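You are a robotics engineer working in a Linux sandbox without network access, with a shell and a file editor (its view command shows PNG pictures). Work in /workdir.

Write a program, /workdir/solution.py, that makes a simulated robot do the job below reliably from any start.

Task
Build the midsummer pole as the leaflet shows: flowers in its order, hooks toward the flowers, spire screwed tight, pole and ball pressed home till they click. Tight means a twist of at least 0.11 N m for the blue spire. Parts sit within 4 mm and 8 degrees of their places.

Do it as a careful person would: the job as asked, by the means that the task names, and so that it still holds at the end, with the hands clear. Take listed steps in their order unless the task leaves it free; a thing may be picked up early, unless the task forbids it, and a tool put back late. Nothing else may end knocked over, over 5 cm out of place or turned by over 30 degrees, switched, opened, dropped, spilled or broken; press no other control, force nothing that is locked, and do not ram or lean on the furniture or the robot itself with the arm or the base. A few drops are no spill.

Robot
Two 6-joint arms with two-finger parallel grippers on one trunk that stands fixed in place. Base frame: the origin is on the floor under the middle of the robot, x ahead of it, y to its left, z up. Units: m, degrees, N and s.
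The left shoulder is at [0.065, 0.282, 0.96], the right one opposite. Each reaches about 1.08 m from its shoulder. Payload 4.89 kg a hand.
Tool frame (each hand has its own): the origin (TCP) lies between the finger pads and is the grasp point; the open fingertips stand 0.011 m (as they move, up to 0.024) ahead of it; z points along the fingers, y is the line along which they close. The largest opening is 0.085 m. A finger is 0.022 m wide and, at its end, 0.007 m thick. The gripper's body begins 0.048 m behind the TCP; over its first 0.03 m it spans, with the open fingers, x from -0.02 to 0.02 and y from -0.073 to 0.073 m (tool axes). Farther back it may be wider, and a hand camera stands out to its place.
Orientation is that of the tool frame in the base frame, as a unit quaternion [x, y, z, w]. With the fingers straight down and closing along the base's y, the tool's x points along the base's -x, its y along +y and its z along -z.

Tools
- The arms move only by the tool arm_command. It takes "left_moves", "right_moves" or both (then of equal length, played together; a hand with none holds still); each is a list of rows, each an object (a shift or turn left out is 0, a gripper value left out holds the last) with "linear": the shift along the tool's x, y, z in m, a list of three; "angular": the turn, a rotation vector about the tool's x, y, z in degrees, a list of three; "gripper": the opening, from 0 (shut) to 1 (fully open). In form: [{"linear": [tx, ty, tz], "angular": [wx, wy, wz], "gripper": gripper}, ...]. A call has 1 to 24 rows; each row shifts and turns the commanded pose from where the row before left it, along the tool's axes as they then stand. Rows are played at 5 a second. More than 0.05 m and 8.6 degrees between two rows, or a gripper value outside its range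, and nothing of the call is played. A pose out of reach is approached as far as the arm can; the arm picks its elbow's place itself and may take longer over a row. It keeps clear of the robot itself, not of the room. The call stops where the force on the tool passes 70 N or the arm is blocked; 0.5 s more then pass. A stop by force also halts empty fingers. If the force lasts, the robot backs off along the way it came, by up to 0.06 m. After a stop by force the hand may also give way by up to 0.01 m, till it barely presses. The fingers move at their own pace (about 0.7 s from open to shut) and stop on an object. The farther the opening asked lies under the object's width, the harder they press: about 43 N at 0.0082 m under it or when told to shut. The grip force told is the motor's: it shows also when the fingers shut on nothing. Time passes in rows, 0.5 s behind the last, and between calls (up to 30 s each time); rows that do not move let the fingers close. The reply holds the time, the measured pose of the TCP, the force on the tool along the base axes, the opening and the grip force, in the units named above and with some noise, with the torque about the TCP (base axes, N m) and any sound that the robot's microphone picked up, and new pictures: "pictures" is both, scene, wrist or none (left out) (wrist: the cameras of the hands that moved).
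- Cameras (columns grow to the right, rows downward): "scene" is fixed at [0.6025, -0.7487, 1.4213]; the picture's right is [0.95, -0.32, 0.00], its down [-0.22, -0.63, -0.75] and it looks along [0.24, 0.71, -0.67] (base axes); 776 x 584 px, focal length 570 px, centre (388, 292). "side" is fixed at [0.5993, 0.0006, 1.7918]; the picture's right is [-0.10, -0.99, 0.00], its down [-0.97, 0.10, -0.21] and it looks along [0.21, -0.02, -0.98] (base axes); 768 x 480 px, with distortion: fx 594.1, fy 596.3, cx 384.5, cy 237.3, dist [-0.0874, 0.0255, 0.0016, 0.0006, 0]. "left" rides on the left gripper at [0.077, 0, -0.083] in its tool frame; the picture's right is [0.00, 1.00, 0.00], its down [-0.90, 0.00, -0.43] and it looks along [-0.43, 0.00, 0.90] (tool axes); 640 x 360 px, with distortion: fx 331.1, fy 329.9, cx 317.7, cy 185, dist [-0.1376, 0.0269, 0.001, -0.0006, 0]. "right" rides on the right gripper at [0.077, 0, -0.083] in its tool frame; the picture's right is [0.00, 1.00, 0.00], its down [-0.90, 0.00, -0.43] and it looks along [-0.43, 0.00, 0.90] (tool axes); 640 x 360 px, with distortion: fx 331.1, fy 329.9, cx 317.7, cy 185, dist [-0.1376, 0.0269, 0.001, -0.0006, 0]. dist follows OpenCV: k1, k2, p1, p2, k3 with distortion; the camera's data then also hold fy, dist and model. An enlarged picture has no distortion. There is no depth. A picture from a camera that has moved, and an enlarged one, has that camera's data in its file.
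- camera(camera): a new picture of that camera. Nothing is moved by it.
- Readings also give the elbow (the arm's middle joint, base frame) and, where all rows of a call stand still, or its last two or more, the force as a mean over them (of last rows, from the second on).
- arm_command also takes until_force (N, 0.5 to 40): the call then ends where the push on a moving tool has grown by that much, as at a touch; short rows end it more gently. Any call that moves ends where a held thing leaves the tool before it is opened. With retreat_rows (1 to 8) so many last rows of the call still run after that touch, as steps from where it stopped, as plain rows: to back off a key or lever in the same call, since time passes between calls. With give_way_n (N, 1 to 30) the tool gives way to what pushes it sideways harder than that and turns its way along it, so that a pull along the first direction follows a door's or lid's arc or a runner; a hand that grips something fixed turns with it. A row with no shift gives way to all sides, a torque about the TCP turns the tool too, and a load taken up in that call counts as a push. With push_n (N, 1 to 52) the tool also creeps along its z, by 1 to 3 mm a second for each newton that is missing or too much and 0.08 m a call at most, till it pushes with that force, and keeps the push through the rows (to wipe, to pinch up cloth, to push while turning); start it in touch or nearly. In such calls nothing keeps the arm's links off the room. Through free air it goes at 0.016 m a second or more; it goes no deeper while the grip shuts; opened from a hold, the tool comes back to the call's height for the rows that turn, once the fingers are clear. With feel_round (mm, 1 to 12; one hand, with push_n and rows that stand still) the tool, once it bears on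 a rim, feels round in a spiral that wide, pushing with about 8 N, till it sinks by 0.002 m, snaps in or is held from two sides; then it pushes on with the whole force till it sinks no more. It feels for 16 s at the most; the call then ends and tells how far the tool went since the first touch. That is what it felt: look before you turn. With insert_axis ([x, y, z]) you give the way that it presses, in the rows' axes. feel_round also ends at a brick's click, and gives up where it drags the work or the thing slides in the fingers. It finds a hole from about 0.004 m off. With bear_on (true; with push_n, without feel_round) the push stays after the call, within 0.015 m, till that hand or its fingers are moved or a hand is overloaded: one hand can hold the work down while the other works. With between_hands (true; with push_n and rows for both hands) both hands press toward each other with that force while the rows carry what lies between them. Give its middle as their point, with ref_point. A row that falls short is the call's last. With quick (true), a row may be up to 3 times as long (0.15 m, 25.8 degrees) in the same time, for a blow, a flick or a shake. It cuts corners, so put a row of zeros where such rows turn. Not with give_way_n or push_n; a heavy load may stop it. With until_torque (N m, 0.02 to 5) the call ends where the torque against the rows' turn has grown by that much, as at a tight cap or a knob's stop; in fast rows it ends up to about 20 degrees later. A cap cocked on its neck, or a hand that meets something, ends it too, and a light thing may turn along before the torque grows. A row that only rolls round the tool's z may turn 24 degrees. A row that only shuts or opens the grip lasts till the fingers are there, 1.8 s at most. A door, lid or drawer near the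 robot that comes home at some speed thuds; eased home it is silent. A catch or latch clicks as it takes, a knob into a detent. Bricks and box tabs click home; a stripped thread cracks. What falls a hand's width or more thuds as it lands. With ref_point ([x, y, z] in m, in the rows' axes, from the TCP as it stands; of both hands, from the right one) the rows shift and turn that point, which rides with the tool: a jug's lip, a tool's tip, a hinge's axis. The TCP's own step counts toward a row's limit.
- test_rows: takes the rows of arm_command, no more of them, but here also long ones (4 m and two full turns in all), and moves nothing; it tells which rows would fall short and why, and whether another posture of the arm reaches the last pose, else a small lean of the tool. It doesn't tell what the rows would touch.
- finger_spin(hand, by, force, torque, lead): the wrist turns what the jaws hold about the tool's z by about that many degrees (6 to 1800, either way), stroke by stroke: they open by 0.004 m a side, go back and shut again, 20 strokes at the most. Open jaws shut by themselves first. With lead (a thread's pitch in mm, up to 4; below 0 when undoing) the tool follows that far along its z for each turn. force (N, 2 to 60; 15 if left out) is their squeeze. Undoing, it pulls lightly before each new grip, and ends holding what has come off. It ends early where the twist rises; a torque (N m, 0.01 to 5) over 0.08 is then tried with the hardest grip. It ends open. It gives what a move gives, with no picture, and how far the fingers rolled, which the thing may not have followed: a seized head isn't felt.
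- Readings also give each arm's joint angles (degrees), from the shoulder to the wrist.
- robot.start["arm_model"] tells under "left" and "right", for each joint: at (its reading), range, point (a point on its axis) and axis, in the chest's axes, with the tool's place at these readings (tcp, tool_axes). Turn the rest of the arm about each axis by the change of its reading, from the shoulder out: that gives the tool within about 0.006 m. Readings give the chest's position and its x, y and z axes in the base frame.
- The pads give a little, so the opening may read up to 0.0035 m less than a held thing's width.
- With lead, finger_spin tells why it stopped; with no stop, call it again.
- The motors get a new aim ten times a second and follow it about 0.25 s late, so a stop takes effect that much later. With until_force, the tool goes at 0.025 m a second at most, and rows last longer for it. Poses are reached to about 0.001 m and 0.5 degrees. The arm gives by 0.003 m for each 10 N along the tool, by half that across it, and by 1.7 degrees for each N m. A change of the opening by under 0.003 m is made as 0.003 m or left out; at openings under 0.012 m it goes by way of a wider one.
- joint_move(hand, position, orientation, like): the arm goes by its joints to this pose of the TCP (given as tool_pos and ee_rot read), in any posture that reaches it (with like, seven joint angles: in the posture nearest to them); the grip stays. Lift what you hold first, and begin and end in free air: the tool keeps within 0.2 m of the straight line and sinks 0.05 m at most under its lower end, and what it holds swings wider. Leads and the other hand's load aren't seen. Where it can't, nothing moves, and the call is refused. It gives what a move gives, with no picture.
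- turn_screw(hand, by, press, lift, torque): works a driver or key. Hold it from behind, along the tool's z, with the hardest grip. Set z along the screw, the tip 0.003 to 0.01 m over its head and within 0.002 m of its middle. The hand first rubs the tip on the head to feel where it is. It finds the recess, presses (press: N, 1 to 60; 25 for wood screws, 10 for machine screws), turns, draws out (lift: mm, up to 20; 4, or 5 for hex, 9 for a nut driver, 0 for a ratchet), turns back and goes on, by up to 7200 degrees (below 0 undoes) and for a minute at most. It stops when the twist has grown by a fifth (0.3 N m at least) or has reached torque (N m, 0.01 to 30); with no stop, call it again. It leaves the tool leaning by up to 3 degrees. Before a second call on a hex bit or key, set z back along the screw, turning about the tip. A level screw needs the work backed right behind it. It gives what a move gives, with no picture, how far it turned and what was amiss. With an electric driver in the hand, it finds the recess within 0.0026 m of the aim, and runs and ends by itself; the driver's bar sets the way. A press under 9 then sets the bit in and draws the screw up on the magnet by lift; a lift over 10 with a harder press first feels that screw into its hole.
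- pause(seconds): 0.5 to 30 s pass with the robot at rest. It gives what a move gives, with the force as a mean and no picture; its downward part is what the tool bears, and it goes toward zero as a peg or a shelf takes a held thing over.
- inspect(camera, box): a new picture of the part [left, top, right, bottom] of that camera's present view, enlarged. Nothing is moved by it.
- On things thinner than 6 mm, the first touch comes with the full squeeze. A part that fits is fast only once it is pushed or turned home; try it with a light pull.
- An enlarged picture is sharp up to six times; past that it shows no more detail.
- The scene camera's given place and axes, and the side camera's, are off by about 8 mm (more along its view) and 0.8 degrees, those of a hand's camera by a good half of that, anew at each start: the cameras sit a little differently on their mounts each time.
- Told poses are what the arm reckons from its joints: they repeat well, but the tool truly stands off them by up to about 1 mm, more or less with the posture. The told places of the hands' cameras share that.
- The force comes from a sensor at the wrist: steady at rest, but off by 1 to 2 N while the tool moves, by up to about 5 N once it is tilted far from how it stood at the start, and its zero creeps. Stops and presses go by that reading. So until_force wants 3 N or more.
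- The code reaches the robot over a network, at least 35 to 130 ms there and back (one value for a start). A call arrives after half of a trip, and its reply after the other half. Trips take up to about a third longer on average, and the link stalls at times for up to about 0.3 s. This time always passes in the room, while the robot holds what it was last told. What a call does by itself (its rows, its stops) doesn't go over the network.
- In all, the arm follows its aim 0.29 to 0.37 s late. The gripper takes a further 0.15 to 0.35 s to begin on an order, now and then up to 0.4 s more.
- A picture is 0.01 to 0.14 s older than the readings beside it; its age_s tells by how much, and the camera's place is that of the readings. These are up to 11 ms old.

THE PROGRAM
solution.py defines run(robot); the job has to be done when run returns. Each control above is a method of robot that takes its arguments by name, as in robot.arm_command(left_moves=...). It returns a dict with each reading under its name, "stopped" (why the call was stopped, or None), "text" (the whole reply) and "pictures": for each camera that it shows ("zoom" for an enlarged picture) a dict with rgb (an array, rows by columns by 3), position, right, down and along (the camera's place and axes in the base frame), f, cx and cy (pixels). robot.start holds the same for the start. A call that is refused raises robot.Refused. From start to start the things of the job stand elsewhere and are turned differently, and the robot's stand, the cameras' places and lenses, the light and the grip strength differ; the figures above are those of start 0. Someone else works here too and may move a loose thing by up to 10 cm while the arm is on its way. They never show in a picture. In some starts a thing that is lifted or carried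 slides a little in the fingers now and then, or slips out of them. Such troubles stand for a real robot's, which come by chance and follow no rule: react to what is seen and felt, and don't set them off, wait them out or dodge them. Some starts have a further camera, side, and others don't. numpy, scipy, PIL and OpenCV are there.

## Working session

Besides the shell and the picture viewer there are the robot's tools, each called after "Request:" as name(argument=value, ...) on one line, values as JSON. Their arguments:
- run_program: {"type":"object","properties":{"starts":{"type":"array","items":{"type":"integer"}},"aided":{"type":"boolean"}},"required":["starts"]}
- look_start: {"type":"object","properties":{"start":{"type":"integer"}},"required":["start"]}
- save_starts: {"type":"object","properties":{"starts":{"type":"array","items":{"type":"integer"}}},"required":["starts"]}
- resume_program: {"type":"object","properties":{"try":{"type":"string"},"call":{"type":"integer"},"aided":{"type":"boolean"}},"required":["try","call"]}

Start 0 reads:
time: 0.0
left_tool_pos: [0.6948, 0.311, 0.9892]
left_ee_rot: [0.0, 1.0, 0.0, -0.001]
left_ft_force: [0.0, 0.0, 0.0]
left_ft_torque: [0.0, 0.0, 0.0]
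left_opening: 0.0853
left_gripper_force: 0.0
left_joint angles: [-2.3, 21.8, 0.0, 86.5, 108.3, 90.0, -2.3]
left_elbow: [0.218, 0.419, 1.355]
right_tool_pos: [0.5037, -0.2459, 1.0871]
right_ee_rot: [0.0, 1.0, 0.0, 0.0]
right_ft_force: [0.0, 0.0, 0.0]
right_ft_torque: [0.0, 0.0, 0.0]
right_opening: 0.0853
right_gripper_force: 0.1
right_joint angles: [5.1, -4.2, 0.0, 102.2, 98.0, 90.0, 5.1]
right_elbow: [0.0291, -0.4161, 1.3841]
chest position: [-0.0, -0.0001, 0.9601]
chest axes: [[1.0, 0.0, 0.0], [0.0, 1.0, 0.0], [0.0, 0.0, 1.0]]
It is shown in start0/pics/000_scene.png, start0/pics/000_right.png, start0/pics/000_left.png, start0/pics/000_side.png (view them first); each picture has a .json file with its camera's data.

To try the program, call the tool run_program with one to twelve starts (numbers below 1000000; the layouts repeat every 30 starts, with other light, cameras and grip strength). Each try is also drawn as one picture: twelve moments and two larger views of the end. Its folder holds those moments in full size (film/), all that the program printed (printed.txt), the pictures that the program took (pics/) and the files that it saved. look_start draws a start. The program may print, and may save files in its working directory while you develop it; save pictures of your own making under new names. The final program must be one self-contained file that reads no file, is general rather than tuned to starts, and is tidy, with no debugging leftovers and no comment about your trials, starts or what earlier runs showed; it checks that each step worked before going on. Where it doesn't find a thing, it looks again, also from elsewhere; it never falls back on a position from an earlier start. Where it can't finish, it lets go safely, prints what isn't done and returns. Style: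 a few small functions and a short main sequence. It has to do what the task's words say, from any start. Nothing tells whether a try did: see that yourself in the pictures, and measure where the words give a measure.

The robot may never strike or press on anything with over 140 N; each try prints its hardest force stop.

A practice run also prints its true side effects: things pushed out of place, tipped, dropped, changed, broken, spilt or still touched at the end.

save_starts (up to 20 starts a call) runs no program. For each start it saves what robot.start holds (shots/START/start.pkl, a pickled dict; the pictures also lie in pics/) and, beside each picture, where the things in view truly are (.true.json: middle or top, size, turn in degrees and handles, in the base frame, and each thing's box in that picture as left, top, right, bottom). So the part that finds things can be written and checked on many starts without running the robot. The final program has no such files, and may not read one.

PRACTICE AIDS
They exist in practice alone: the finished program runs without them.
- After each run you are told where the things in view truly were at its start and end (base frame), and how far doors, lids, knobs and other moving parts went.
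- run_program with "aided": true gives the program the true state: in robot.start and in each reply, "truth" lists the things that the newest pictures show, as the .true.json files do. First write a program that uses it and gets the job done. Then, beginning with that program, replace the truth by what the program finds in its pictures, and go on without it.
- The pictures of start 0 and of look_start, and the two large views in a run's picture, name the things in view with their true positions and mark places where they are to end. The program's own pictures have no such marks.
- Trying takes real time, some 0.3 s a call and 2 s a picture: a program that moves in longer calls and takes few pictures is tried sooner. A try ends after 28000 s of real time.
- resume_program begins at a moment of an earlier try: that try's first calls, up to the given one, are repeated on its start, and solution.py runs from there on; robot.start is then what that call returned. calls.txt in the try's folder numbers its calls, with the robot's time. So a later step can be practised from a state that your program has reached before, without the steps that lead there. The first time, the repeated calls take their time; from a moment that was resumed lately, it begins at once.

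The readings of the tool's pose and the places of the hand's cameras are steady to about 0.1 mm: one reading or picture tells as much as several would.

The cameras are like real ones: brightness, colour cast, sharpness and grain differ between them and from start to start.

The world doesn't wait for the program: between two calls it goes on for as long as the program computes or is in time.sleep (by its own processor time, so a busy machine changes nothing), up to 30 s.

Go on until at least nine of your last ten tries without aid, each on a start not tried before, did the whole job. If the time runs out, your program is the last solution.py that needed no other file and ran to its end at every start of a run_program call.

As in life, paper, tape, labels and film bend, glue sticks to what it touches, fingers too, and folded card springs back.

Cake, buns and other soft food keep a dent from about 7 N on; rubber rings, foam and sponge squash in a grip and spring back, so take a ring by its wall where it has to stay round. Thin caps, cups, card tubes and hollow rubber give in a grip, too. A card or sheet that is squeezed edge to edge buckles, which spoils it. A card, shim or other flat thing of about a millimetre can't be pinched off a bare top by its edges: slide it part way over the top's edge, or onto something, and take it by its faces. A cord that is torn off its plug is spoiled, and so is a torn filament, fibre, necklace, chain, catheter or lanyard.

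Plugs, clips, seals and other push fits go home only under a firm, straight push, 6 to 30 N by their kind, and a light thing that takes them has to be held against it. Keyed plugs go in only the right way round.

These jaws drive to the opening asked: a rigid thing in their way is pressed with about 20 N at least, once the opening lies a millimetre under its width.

```bash
cd /workdir; ls -laR . | head -50; cat start0/pics/*.json | head -200
```

```text
.:
total 16
drwxr-xr-x  4 agent agent 4096 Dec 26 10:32 .
drwxr-xr-x 22 root  root  4096 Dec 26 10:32 ..
drwxr-xr-x  2 agent agent 4096 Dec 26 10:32 pics
drwxr-xr-x  3 agent agent 4096 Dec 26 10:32 start0

./pics:
total 8
drwxr-xr-x 2 agent agent 4096 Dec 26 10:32 .
drwxr-xr-x 4 agent agent 4096 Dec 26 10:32 ..

./start0:
total 12
drwxr-xr-x 3 agent agent 4096 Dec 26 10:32 .
drwxr-xr-x 4 agent agent 4096 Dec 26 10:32 ..
drwxr-xr-x 2 agent agent 4096 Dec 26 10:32 pics

./start0/pics:
total 1848
drwxr-xr-x 2 agent agent   4096 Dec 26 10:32 .
drwxr-xr-x 3 agent agent   4096 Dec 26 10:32 ..
-rw-r--r-- 1 agent agent    275 Jan  1  1970 000_left.json
-rw-r--r-- 1 agent agent 298197 Jan  1  1970 000_left.png
-rw-r--r-- 1 agent agent    274 Jan  1  1970 000_right.json
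-rw-r--r-- 1 agent agent 315219 Jan  1  1970 000_right.png
-rw-r--r-- 1 agent agent    199 Jan  1  1970 000_scene.json
-rw-r--r-- 1 agent agent 740648 Jan  1  1970 000_scene.png
-rw-r--r-- 1 agent agent    276 Jan  1  1970 000_side.json
-rw-r--r-- 1 agent agent 508381 Jan  1  1970 000_side.png
{"position": [0.6181, 0.3106, 1.0729], "right": [-0.0002, 1.0, -0.0003], "down": [0.9032, 0.0004, 0.4292], "along": [0.4292, -0.0001, -0.9032], "f": 331.1, "cx": 317.7, "cy": 185.0, "fy": 329.9, "dist": [-0.1376, 0.0269, 0.001, -0.0006, 0], "model": "radial", "age_s": 0.025}{"position": [0.4265, -0.2467, 1.1705], "right": [0.0001, 1.0, 0.0009], "down": [0.9027, -0.0005, 0.4302], "along": [0.4302, 0.0007, -0.9027], "f": 331.1, "cx": 317.7, "cy": 185.0, "fy": 329.9, "dist": [-0.1376, 0.0269, 0.001, -0.0006, 0], "model": "radial", "age_s": 0.025}{"position": [0.6025, -0.7487, 1.4213], "right": [0.9461, -0.3239, 0.0], "down": [-0.2154, -0.6293, -0.7467], "along": [0.2419, 0.7065, -0.6651], "f": 570.2, "cx": 388.0, "cy": 292.0, "age_s": 0.062}{"position": [0.5993, 0.0006, 1.7918], "right": [-0.1007, -0.9949, 0.0], "down": [-0.9734, 0.0986, -0.207], "along": [0.2059, -0.0209, -0.9783], "f": 594.1, "cx": 384.5, "cy": 237.3, "fy": 596.3, "dist": [-0.0874, 0.0255, 0.0016, 0.0006, 0], "model": "radial", "age_s": 0.059}
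```

View /workdir/start0/pics/000_scene.png

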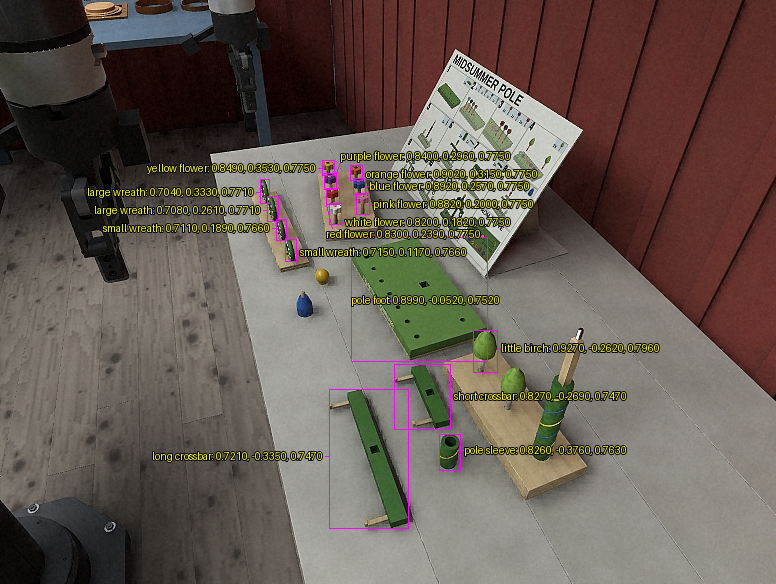

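View /workdir/start0/pics/000_right.png

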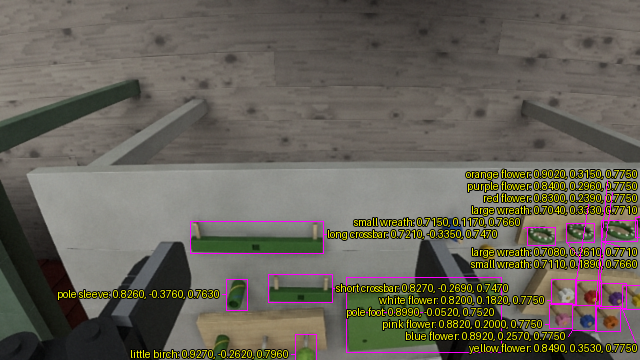

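View /workdir/start0/pics/000_left.png

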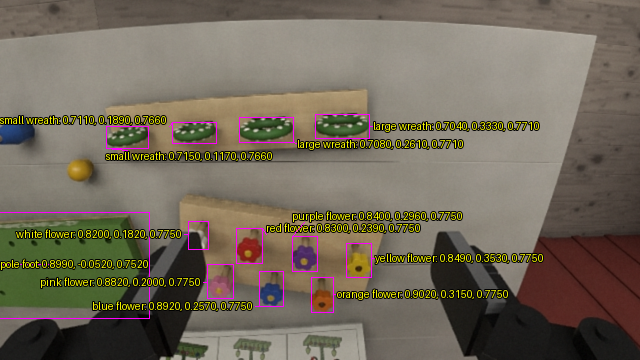

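View /workdir/start0/pics/000_side.png

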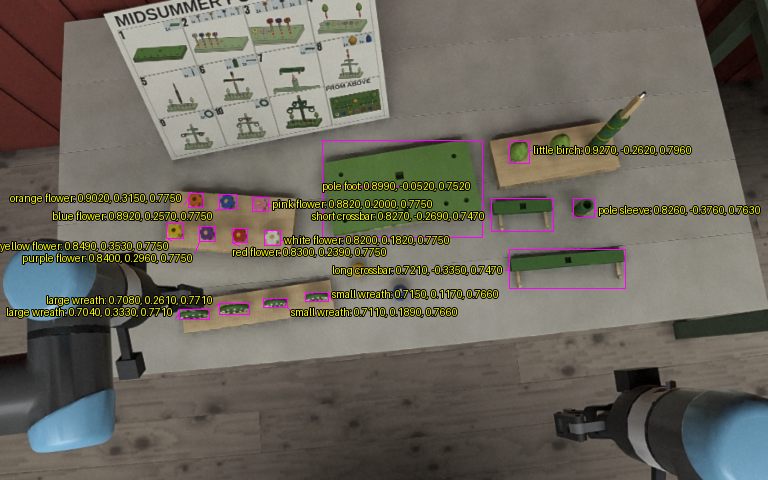

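Request:
save_starts(starts=[0,1,2,3,4,5,6,7,8,9,10,11,12,13,14,15,16,17,18,19])

```text
shots/0: start.pkl, pics/000_scene.true.json, pics/000_right.true.json, pics/000_left.true.json, pics/000_side.true.json
shots/1: start.pkl, pics/000_scene.true.json, pics/000_right.true.json, pics/000_left.true.json, pics/000_side.true.json
shots/2: start.pkl, pics/000_scene.true.json, pics/000_right.true.json, pics/000_left.true.json, pics/000_side.true.json
shots/3: start.pkl, pics/000_scene.true.json, pics/000_right.true.json, pics/000_left.true.json, pics/000_side.true.json
shots/4: start.pkl, pics/000_scene.true.json, pics/000_right.true.json, pics/000_left.true.json, pics/000_side.true.json
shots/5: start.pkl, pics/000_scene.true.json, pics/000_right.true.json, pics/000_left.true.json, pics/000_side.true.json
shots/6: start.pkl, pics/000_scene.true.json, pics/000_right.true.json, pics/000_left.true.json, pics/000_side.true.json
shots/7: start.pkl, pics/000_scene.true.json, pics/000_right.true.json, pics/000_left.true.json, pics/000_side.true.json
shots/8: start.pkl, pics/000_scene.true.json, pics/000_right.true.json, pics/000_left.true.json, pics/000_side.true.json
shots/9: start.pkl, pics/000_scene.true.json, pics/000_right.true.json, pics/000_left.true.json, pics/000_side.true.json
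shots/10: start.pkl, pics/000_scene.true.json, pics/000_right.true.json, pics/000_left.true.json, pics/000_side.true.json
shots/11: start.pkl, pics/000_scene.true.json, pics/000_right.true.json, pics/000_left.true.json, pics/000_side.true.json
shots/12: start.pkl, pics/000_scene.true.json, pics/000_right.true.json, pics/000_left.true.json, pics/000_side.true.json
shots/13: start.pkl, pics/000_scene.true.json, pics/000_right.true.json, pics/000_left.true.json, pics/000_side.true.json
shots/14: start.pkl, pics/000_scene.true.json, pics/000_right.true.json, pics/000_left.true.json, pics/000_side.true.json
shots/15: start.pkl, pics/000_scene.true.json, pics/000_right.true.json, pics/000_left.true.json, pics/000_side.true.json
shots/16: start.pkl, pics/000_scene.true.json, pics/000_right.true.json, pics/000_left.true.json, pics/000_side.true.json
shots/17: start.pkl, pics/000_scene.true.json, pics/000_right.true.json, pics/000_left.true.json, pics/000_side.true.json
shots/18: start.pkl, pics/000_scene.true.json, pics/000_right.true.json, pics/000_left.true.json, pics/000_side.true.json
shots/19: start.pkl, pics/000_scene.true.json, pics/000_right.true.json, pics/000_left.true.json, pics/000_side.true.json
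```

```bash
cd /workdir; cat > solution.py <<'EOF'
import pickle
def run(robot):
    print({k:(v if k not in('pictures',) else None) for k,v in robot.start.items()})
    r = robot.inspect(camera='side', box=[100,0,400,170])
    print(r['text'])
    r = robot.inspect(camera='side', box=[110,20,250,100])
    r = robot.inspect(camera='side', box=[250,0,390,80])
    r = robot.inspect(camera='side', box=[130,70,270,160])
    r = robot.inspect(camera='side', box=[260,50,400,140])
    r = robot.inspect(camera='scene', box=[390,40,590,280])
    r = robot.inspect(camera='scene', box=[320,310,600,540])
    r = robot.inspect(camera='scene', box=[240,150,400,330])
    print({k:(v if k not in('pictures',) else {a:{b:(c if b!='rgb' else c.shape) for b,c in p.items()} for a,p in v.items()}) for k,v in r.items()})
EOF
nproc; free -g; python3 -c "import cv2,scipy,numpy,sys;print(cv2.__version__,scipy.__version__,numpy.__version__,sys.version)"; pip list 2>/dev/null
```

```text
2
               total        used        free      shared  buff/cache   available
Mem:               3           0           3           0           0           3
Swap:              0           0           0
4.12.0 1.16.1 2.3.5 3.13.15 (main, Aug  5 2026, 12:25:43) [GCC 15.3.0]
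```

Request:
run_program(starts=[0], aided=true)

```text
start 0: the program ran to its end; ended at 0 s after 8 calls; force stops 0; side effects: none; picture: runs/002_start0/film.png
truly, at the start (base frame, m): pole foot middle [0.899, -0.052, 0.752], turned -86.0 degrees; long crossbar middle [0.721, -0.335, 0.747], turned -91.0 degrees; large wreath middle [0.704, 0.333, 0.771], turned -87.0 degrees; large wreath middle [0.708, 0.261, 0.771], turned -87.0 degrees; short crossbar middle [0.827, -0.269, 0.747], turned -92.0 degrees; small wreath middle [0.711, 0.189, 0.766], turned -87.0 degrees; small wreath middle [0.715, 0.117, 0.766], turned -87.0 degrees; pole sleeve middle [0.826, -0.376, 0.763], turned -108.0 degrees; white flower middle [0.82, 0.182, 0.775], turned -100.0 degrees; blue flower middle [0.892, 0.257, 0.775], turned -100.0 degrees; yellow flower middle [0.849, 0.353, 0.775], turned -100.0 degrees; pink flower middle [0.882, 0.2, 0.775], turned -100.0 degrees; red flower middle [0.83, 0.239, 0.775], turned -100.0 degrees; purple flower middle [0.84, 0.296, 0.775], turned -100.0 degrees; orange flower middle [0.902, 0.315, 0.775], turned -100.0 degrees; little birch middle [0.927, -0.262, 0.796], turned -86.0 degrees
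truly, at the end (base frame, m): pole foot middle [0.899, -0.052, 0.752], turned -86.0 degrees; long crossbar middle [0.721, -0.335, 0.747], turned -91.0 degrees; large wreath middle [0.704, 0.333, 0.771], turned -87.0 degrees; large wreath middle [0.708, 0.261, 0.771], turned -87.0 degrees; short crossbar middle [0.827, -0.269, 0.747], turned -92.0 degrees; small wreath middle [0.711, 0.189, 0.766], turned -87.0 degrees; small wreath middle [0.715, 0.117, 0.766], turned -87.0 degrees; pole sleeve middle [0.826, -0.376, 0.763], turned -108.0 degrees; white flower middle [0.82, 0.182, 0.775], turned -100.0 degrees; blue flower middle [0.892, 0.257, 0.775], turned -100.0 degrees; yellow flower middle [0.849, 0.353, 0.775], turned -100.0 degrees; pink flower middle [0.882, 0.2, 0.775], turned -100.0 degrees; red flower middle [0.83, 0.239, 0.775], turned -100.0 degrees; purple flower middle [0.84, 0.296, 0.775], turned -100.0 degrees; orange flower middle [0.902, 0.315, 0.775], turned -100.0 degrees; little birch middle [0.927, -0.262, 0.796], turned -86.0 degrees
6.0, 'tilt': 0, 'foot_top_z': [0.74, 0.764]}, {'name': 'long crossbar', 'centre': [0.721, -0.335, 0.747], 'size': [0.208, 0.052, 0.014], 'yaw': -91.0, 'tilt': 0, 'foot_top_z': [0.74, 0.754]}, {'name': 'large wreath', 'centre': [0.704, 0.333, 0.771], 'size': [0.05, 0.01, 0.05], 'yaw': -87.0, 'tilt': 0, 'foot_top_z': [0.746, 0.796]}, {'name': 'large wreath', 'centre': [0.708, 0.261, 0.771], 'size': [0.05, 0.01, 0.05], 'yaw': -87.0, 'tilt': 0, 'foot_top_z': [0.746, 0.796]}, {'name': 'short crossbar', 'centre': [0.827, -0.269, 0.747], 'size': [0.108, 0.052, 0.014], 'yaw': -92.0, 'tilt': 0, 'foot_top_z': [0.74, 0.754]}, {'name': 'small wreath', 'centre': [0.711, 0.189, 0.766], 'size': [0.041, 0.01, 0.041], 'yaw': -87.0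, 'tilt': 0, 'foot_top_z': [0.746, 0.787]}, {'name': 'small wreath', 'centre': [0.715, 0.117, 0.766], 'size': [0.041, 0.01, 0.041], 'yaw': -87.0, 'tilt': 0, 'foot_top_z': [0.746, 0.787]}, {'name': 'pole sleeve', 'centre': [0.826, -0.376, 0.763], 'size': [0.024, 0.024, 0.046], 'yaw': -108.0, 'tilt': 0, 'foot_top_z': [0.74, 0.786]}, {'name': 'white flower', 'centre': [0.82, 0.182, 0.775], 'size': [0.026, 0.026, 0.058], 'yaw': -100.0, 'tilt': 0, 'foot_top_z': [0.746, 0.804]}, {'name': 'blue flower', 'centre': [0.892, 0.257, 0.775], 'size': [0.026, 0.026, 0.058], 'yaw': -100.0, 'tilt': 0, 'foot_top_z': [0.746, 0.804]}, {'name': 'yellow flower', 'centre': [0.849, 0.353, 0.775], 'size': [0.026, 0.026, 0.058], 'yaw': -100.0, 'tilt': 0, 'foot_top_z': [0.746, 0.804]}, {'name': 'pink flower', 'centre': [0.882, 0.2, 0.775], 'size': [0.026, 0.026, 0.058], 'yaw': -100.0, 'tilt': 0, 'foot_top_z': [0.746, 0.804]}, {'name': 'red flower', 'centre': [0.83, 0.239, 0.775], 'size': [0.026, 0.026, 0.058], 'yaw': -100.0, 'tilt': 0, 'foot_top_z': [0.746, 0.804]}, {'name': 'purple flower', 'centre': [0.84, 0.296, 0.775], 'size': [0.026, 0.026, 0.058], 'yaw': -100.0, 'tilt': 0, 'foot_top_z': [0.746, 0.804]}, {'name': 'orange flower', 'centre': [0.902, 0.315, 0.775], 'size': [0.026, 0.026, 0.058], 'yaw': -100.0, 'tilt': 0, 'foot_top_z': [0.746, 0.804]}, {'name': 'little birch', 'centre': [0.927, -0.262, 0.796], 'size': [0.034, 0.034, 0.1], 'yaw': -86.0, 'tilt': 0, 'foot_top_z': [0.746, 0.846]}], 'pictures': {'zoom': {'position': array([ 0.6025, -0.7487,  1.4213]), 'right': array([ 0.9461, -0.3239,  0.    ]), 'down': array([-0.2154, -0.6293, -0.7467]), 'along': array([ 0.2419,  0.7065, -0.6651]), 'f': 1850.0, 'cx': 608.6, 'cy': 460.7, 'age_s': 0.073, 'rgb': (584, 776, 3)}}}
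```

```bash
cd /workdir; ls -R runs | head -60; cat runs/002_start0/printed.txt | head -c 9000; echo; cat runs/002_start0/calls.txt; ls shots/0 shots/0/pics; cat shots/0/pics/000_scene.true.json
```

```text
runs:
002_start0

runs/002_start0:
calls.txt
film
film.png
pics
printed.txt
solution.py

runs/002_start0/film:
00_0s.png
01_0s.png
02_0s.png
03_0s.png
04_0s.png
05_0s.png
06_0s.png
07_0s.png
08_0s.png
09_0s.png
10_0s.png
11_0s.png

runs/002_start0/pics:
000_left.json
000_left.png
000_right.json
000_right.png
000_scene.json
000_scene.png
000_side.json
000_side.png
001_zoom.json
001_zoom.png
002_zoom.json
002_zoom.png
003_zoom.json
003_zoom.png
004_zoom.json
004_zoom.png
005_zoom.json
005_zoom.png
006_zoom.json
006_zoom.png
007_zoom.json
007_zoom.png
008_zoom.json
008_zoom.png
{'stopped': None, 'text': 'time: 0.0\nleft_tool_pos: [0.6948, 0.311, 0.9892]\nleft_ee_rot: [0.0, 1.0, 0.0, -0.001]\nleft_ft_force: [0.0, 0.0, 0.0]\nleft_ft_torque: [0.0, 0.0, 0.0]\nleft_opening: 0.0853\nleft_gripper_force: 0.0\nleft_joint angles: [-2.3, 21.8, 0.0, 86.5, 108.3, 90.0, -2.3]\nleft_elbow: [0.218, 0.419, 1.355]\nright_tool_pos: [0.5037, -0.2459, 1.0871]\nright_ee_rot: [0.0, 1.0, 0.0, 0.0]\nright_ft_force: [0.0, 0.0, 0.0]\nright_ft_torque: [0.0, 0.0, 0.0]\nright_opening: 0.0853\nright_gripper_force: 0.1\nright_joint angles: [5.1, -4.2, 0.0, 102.2, 98.0, 90.0, 5.1]\nright_elbow: [0.0291, -0.4161, 1.3841]\nchest position: [-0.0, -0.0001, 0.9601]\nchest axes: [[1.0, 0.0, 0.0], [0.0, 1.0, 0.0], [0.0, 0.0, 1.0]]', 'time': 0.0, 'left_tool_pos': [0.6948, 0.311, 0.9892], 'left_ee_rot': [0.0, 1.0, 0.0, -0.001], 'left_ft_force': [0.0, 0.0, 0.0], 'left_ft_torque': [0.0, 0.0, 0.0], 'left_opening': 0.0853, 'left_gripper_force': 0.0, 'left_joint angles': [-2.3, 21.8, 0.0, 86.5, 108.3, 90.0, -2.3],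 'left_elbow': [0.218, 0.419, 1.355], 'right_tool_pos': [0.5037, -0.2459, 1.0871], 'right_ee_rot': [0.0, 1.0, 0.0, 0.0], 'right_ft_force': [0.0, 0.0, 0.0], 'right_ft_torque': [0.0, 0.0, 0.0], 'right_opening': 0.0853, 'right_gripper_force': 0.1, 'right_joint angles': [5.1, -4.2, 0.0, 102.2, 98.0, 90.0, 5.1], 'right_elbow': [0.0291, -0.4161, 1.3841], 'chest position': [-0.0, -0.0001, 0.9601], 'chest axes': [[1.0, 0.0, 0.0], [0.0, 1.0, 0.0], [0.0, 0.0, 1.0]], 'truth': [{'name': 'pole foot', 'centre': [0.899, -0.052, 0.752], 'size': [0.27, 0.136, 0.024], 'yaw': -86.0, 'tilt': 0, 'foot_top_z': [0.74, 0.764]}, {'name': 'long crossbar', 'centre': [0.721, -0.335, 0.747], 'size': [0.208, 0.052, 0.014], 'yaw': -91.0, 'tilt': 0, 'foot_top_z': [0.74, 0.754]}, {'name': 'large wreath', 'centre': [0.704, 0.333, 0.771], 'size': [0.05, 0.01, 0.05], 'yaw': -87.0, 'tilt': 0, 'foot_top_z': [0.746, 0.796]}, {'name': 'large wreath', 'centre': [0.708, 0.261, 0.771], 'size': [0.05, 0.01, 0.05], 'yaw': -87.0, 'tilt': 0, 'foot_top_z': [0.746, 0.796]}, {'name': 'short crossbar', 'centre': [0.827, -0.269, 0.747], 'size': [0.108, 0.052, 0.014], 'yaw': -92.0, 'tilt': 0, 'foot_top_z': [0.74, 0.754]}, {'name': 'small wreath', 'centre': [0.711, 0.189, 0.766], 'size': [0.041, 0.01, 0.041], 'yaw': -87.0, 'tilt': 0, 'foot_top_z': [0.746, 0.787]}, {'name': 'small wreath', 'centre': [0.715, 0.117, 0.766], 'size': [0.041, 0.01, 0.041], 'yaw': -87.0, 'tilt': 0, 'foot_top_z': [0.746, 0.787]}, {'name': 'pole sleeve', 'centre': [0.826, -0.376, 0.763], 'size': [0.024, 0.024, 0.046], 'yaw': -108.0, 'tilt': 0, 'foot_top_z': [0.74, 0.786]}, {'name': 'white flower', 'centre': [0.82, 0.182, 0.775], 'size': [0.026, 0.026, 0.058], 'yaw': -100.0, 'tilt': 0, 'foot_top_z': [0.746, 0.804]}, {'name': 'blue flower', 'centre':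 [0.892, 0.257, 0.775], 'size': [0.026, 0.026, 0.058], 'yaw': -100.0, 'tilt': 0, 'foot_top_z': [0.746, 0.804]}, {'name': 'yellow flower', 'centre': [0.849, 0.353, 0.775], 'size': [0.026, 0.026, 0.058], 'yaw': -100.0, 'tilt': 0, 'foot_top_z': [0.746, 0.804]}, {'name': 'pink flower', 'centre': [0.882, 0.2, 0.775], 'size': [0.026, 0.026, 0.058], 'yaw': -100.0, 'tilt': 0, 'foot_top_z': [0.746, 0.804]}, {'name': 'red flower', 'centre': [0.83, 0.239, 0.775], 'size': [0.026, 0.026, 0.058], 'yaw': -100.0, 'tilt': 0, 'foot_top_z': [0.746, 0.804]}, {'name': 'purple flower', 'centre': [0.84, 0.296, 0.775], 'size': [0.026, 0.026, 0.058], 'yaw': -100.0, 'tilt': 0, 'foot_top_z': [0.746, 0.804]}, {'name': 'orange flower', 'centre': [0.902, 0.315, 0.775], 'size': [0.026, 0.026, 0.058], 'yaw': -100.0, 'tilt': 0, 'foot_top_z': [0.746, 0.804]}, {'name': 'little birch', 'centre': [0.927, -0.262, 0.796], 'size': [0.034, 0.034, 0.1], 'yaw': -86.0, 'tilt': 0, 'foot_top_z': [0.746, 0.846]}], 'pictures': None, 'arm_model': {'left': {'at': [-2.27, 21.83, 0.0, 86.49, 108.26, 89.99, -2.25], 'range': [[-170.0, 170.0], [-95.0, 112.0], [0.0, 0.0], [2.0, 164.0], [-66.0, 273.0], [-170.0, 170.0], [-175.0, 175.0]], 'point': [[0.06, 0.42, 0.0], [0.0655, 0.2821, 0.0], [0.0655, 0.2821, 0.0], [0.2182, 0.4193, 0.3945], [0.59, 0.434, 0.2713], [0.5951, 0.3071, 0.2713], [0.6949, 0.311, 0.1712]], 'axis': [[0.0, 0.0, -1.0], [-0.0396, 0.9992, 0.0], [0.0, 0.0, 0.0], [-0.0396, 0.9992, 0.0], [0.0396, -0.9992, 0.0], [0.9992, 0.0396, -0.0011], [0.0011, 0.0002, 1.0]], 'slides': [False, False, False, False, False, False, False], 'tcp': [0.6947, 0.311, 0.0292], 'tool_axes': [[-1.0, -0.0003, 0.0011], [-0.0003, 1.0, -0.0002], [-0.0011, -0.0002, -1.0]]}, 'right': {'at': [5.1, -4.18, 0.0, 102.2, 98.03, 89.97, 5.09], 'range': [[-170.0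, 170.0], [-95.0, 112.0], [0.0, 0.0], [2.0, 164.0], [-66.0, 273.0], [-170.0, 170.0], [-175.0, 175.0]], 'point': [[0.06, -0.42, 0.0], [0.0477, -0.2825, 0.0], [0.0477, -0.2825, 0.0], [0.0285, -0.4158, 0.4239], [0.4151, -0.3813, 0.3692], [0.4039, -0.2548, 0.3692], [0.5035, -0.2459, 0.2692]], 'axis': [[0.0, 0.0, 1.0], [-0.0888, 0.996, 0.0], [0.0, 0.0, 0.0], [-0.0888, 0.996, 0.0], [0.0888, -0.996, 0.0], [-0.996, -0.0888, -0.0002], [0.0002, 0.0006, -1.0]], 'slides': [False, False, False, False, False, False, False], 'tcp': [0.5035, -0.2458, 0.1272], 'tool_axes': [[-1.0, -0.0001, -0.0002], [-0.0001, 1.0, 0.0006], [0.0002, 0.0006, -1.0]]}}}
2.48 times; it has an f, cx and cy of its own
{'stopped': None, 'text': '3.24 times; it has an f, cx and cy of its own', '3.24 times; it has an f, cx and cy of its own': '', 'truth': [{'name': 'pole foot', 'centre': [0.899, -0.052, 0.752], 'size': [0.27, 0.136, 0.024], 'yaw': -86.0, 'tilt': 0, 'foot_top_z': [0.74, 0.764]}, {'name': 'long crossbar', 'centre': [0.721, -0.335, 0.747], 'size': [0.208, 0.052, 0.014], 'yaw': -91.0, 'tilt': 0, 'foot_top_z': [0.74, 0.754]}, {'name': 'large wreath', 'centre': [0.704, 0.333, 0.771], 'size': [0.05, 0.01, 0.05], 'yaw': -87.0, 'tilt': 0, 'foot_top_z': [0.746, 0.796]}, {'name': 'large wreath', 'centre': [0.708, 0.261, 0.771], 'size': [0.05, 0.01, 0.05], 'yaw': -87.0, 'tilt': 0, 'foot_top_z': [0.746, 0.796]}, {'name': 'short crossbar', 'centre': [0.827, -0.269, 0.747], 'size': [0.108, 0.052, 0.014], 'yaw': -92.0, 'tilt': 0, 'foot_top_z': [0.74, 0.754]}, {'name': 'small wreath', 'centre': [0.711, 0.189, 0.766], 'size': [0.041, 0.01, 0.041], 'yaw': -87.0, 'tilt': 0, 'foot_top_z': [0.746, 0.787]}, {'name': 'small wreath', 'centre': [0.715, 0.117, 0.766], 'size': [0.041, 0.01, 0.041], 'yaw': -87.0, 'tilt': 0, 'foot_top_z':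 [0.746, 0.787]}, {'name': 'pole sleeve', 'centre': [0.826, -0.376, 0.763], 'size': [0.024, 0.024, 0.046], 'yaw': -108.0, 'tilt': 0, 'foot_top_z': [0.74, 0.786]}, {'name': 'white flower', 'centre': [0.82, 0.182, 0.775], 'size': [0.026, 0.026, 0.058], 'yaw': -100.0, 'tilt': 0, 'foot_top_z': [0.746, 0.804]}, {'name': 'blue flower', 'centre': [0.892, 0.257, 0.775], 'size': [0.026, 0.026, 0.058], 'yaw': -100.0, 'tilt': 0, 'foot_top_z': [0.746, 0.804]}, {'name': 'yellow flower', 'centre': [0.849, 0.353, 0.775], 'size': [0.026, 0.026, 0.058], 'yaw': -100.0, 'tilt': 0, 'foot_top_z': [0.746, 0.804]}, {'name': 'pink flower', 'centre': [0.882, 0.2, 0.775], 'size': [0.026, 0.026, 0.058], 'yaw': -100.0, 'tilt': 0, 'foot_top_z': [0.746, 0.804]}, {'name': 'red flower', 'centre': [0.83, 0.239, 0.775], 'size': [0.026, 0.026, 0.058], 'yaw': -100.0, 'tilt': 0, 'foot_top_z': [0.746, 0.804]}, {'name': 'purple flower', 'centre': [0.84, 0.296, 0.775], 'size': [0.026, 0.026, 0.058], 'yaw': -100.0, 'tilt': 0, 'foot_top_z': [0.746, 0.804]}, {'name': 'orange flower', 'centre': [0.902, 0.315, 0.775], 'size': [0.026, 0.026, 0.058], 'yaw': -100.0, 'tilt': 0, 'foot_top_z': [0.746, 0.804]}, {'name': 'little birch', 'centre': [0.927, -0.262, 0.796], 'size': [0.034, 0.034, 0.1], 'yaw': -86.0, 'tilt': 0, 'foot_top_z': [0.746, 0.846]}], 'pictures': {'zoom': {'position': array([ 0.6025, -0.7487,  1.4213]), 'right': array([ 0.9461, -0.3239,  0.    ]), 'down': array([-0.2154, -0.6293, -0.7467]), 'along': array([ 0.2419,  0.7065, -0.6651]), 'f': 1850.0, 'cx': 608.6, 'cy': 460.7, 'age_s': 0.073, 'rgb': (584, 776, 3)}}}

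1 0.1 s inspect
2 0.1 s inspect
3 0.2 s inspect
4 0.2 s inspect
5 0.3 s inspect
6 0.3 s inspect
7 0.4 s inspect
8 0.4 s inspect
shots/0:
pics
start.pkl

shots/0/pics:
000_left.json
000_left.png
000_left.true.json
000_right.json
000_right.png
000_right.true.json
000_scene.json
000_scene.png
000_scene.true.json
000_side.json
000_side.png
000_side.true.json
{"time_s": 0.0, "things": [{"name": "pole foot", "centre": [0.899, -0.052, 0.752], "size": [0.27, 0.136, 0.024], "yaw": -86.0, "tilt": 0, "foot_top_z": [0.74, 0.764], "box": [351, 237, 487, 361]}, {"name": "long crossbar", "centre": [0.721, -0.335, 0.747], "size": [0.208, 0.052, 0.014], "yaw": -91.0, "tilt": 0, "foot_top_z": [0.74, 0.754], "box": [329, 389, 408, 528]}, {"name": "large wreath", "centre": [0.704, 0.333, 0.771], "size": [0.05, 0.01, 0.05], "yaw": -87.0, "tilt": 0, "foot_top_z": [0.746, 0.796], "box": [260, 179, 269, 203]}, {"name": "large wreath", "centre": [0.708, 0.261, 0.771], "size": [0.05, 0.01, 0.05], "yaw": -87.0, "tilt": 0, "foot_top_z": [0.746, 0.796], "box": [267, 196, 278, 221]}, {"name": "short crossbar", "centre": [0.827, -0.269, 0.747], "size": [0.108, 0.052, 0.014], "yaw": -92.0, "tilt": 0, "foot_top_z": [0.74, 0.754], "box": [394, 364, 450, 429]}, {"name": "small wreath", "centre": [0.711, 0.189, 0.766], "size": [0.041, 0.01, 0.041], "yaw": -87.0, "tilt": 0, "foot_top_z": [0.746, 0.787], "box": [276, 219, 286, 240]}, {"name": "small wreath", "centre": [0.715, 0.117, 0.766], "size": [0.041, 0.01, 0.041], "yaw": -87.0, "tilt": 0, "foot_top_z": [0.746, 0.787], "box": [285, 239, 296, 261]}, {"name": "pole sleeve", "centre": [0.826, -0.376, 0.763], "size": [0.024, 0.024, 0.046], "yaw": -108.0, "tilt": 0, "foot_top_z": [0.74, 0.786], "box": [439, 434, 460, 470]}, {"name": "white flower", "centre":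 [0.82, 0.182, 0.775], "size": [0.026, 0.026, 0.058], "yaw": -100.0, "tilt": 0, "foot_top_z": [0.746, 0.804], "box": [329, 203, 341, 224]}, {"name": "blue flower", "centre": [0.892, 0.257, 0.775], "size": [0.026, 0.026, 0.058], "yaw": -100.0, "tilt": 0, "foot_top_z": [0.746, 0.804], "box": [353, 178, 365, 194]}, {"name": "yellow flower", "centre": [0.849, 0.353, 0.775], "size": [0.026, 0.026, 0.058], "yaw": -100.0, "tilt": 0, "foot_top_z": [0.746, 0.804], "box": [322, 160, 334, 175]}, {"name": "pink flower", "centre": [0.882, 0.2, 0.775], "size": [0.026, 0.026, 0.058], "yaw": -100.0, "tilt": 0, "foot_top_z": [0.746, 0.804], "box": [356, 193, 369, 214]}, {"name": "red flower", "centre": [0.83, 0.239, 0.775], "size": [0.026, 0.026, 0.058], "yaw": -100.0, "tilt": 0, "foot_top_z": [0.746, 0.804], "box": [326, 188, 339, 204]}, {"name": "purple flower", "centre": [0.84, 0.296, 0.775], "size": [0.026, 0.026, 0.058], "yaw": -100.0, "tilt": 0, "foot_top_z": [0.746, 0.804], "box": [324, 173, 336, 189]}, {"name": "orange flower", "centre": [0.902, 0.315, 0.775], "size": [0.026, 0.026, 0.058], "yaw": -100.0, "tilt": 0, "foot_top_z": [0.746, 0.804], "box": [350, 165, 362, 180]}, {"name": "little birch", "centre": [0.927, -0.262, 0.796], "size": [0.034, 0.034, 0.1], "yaw": -86.0, "tilt": 0, "foot_top_z": [0.746, 0.846], "box": [473, 330, 497, 372]}]}
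```

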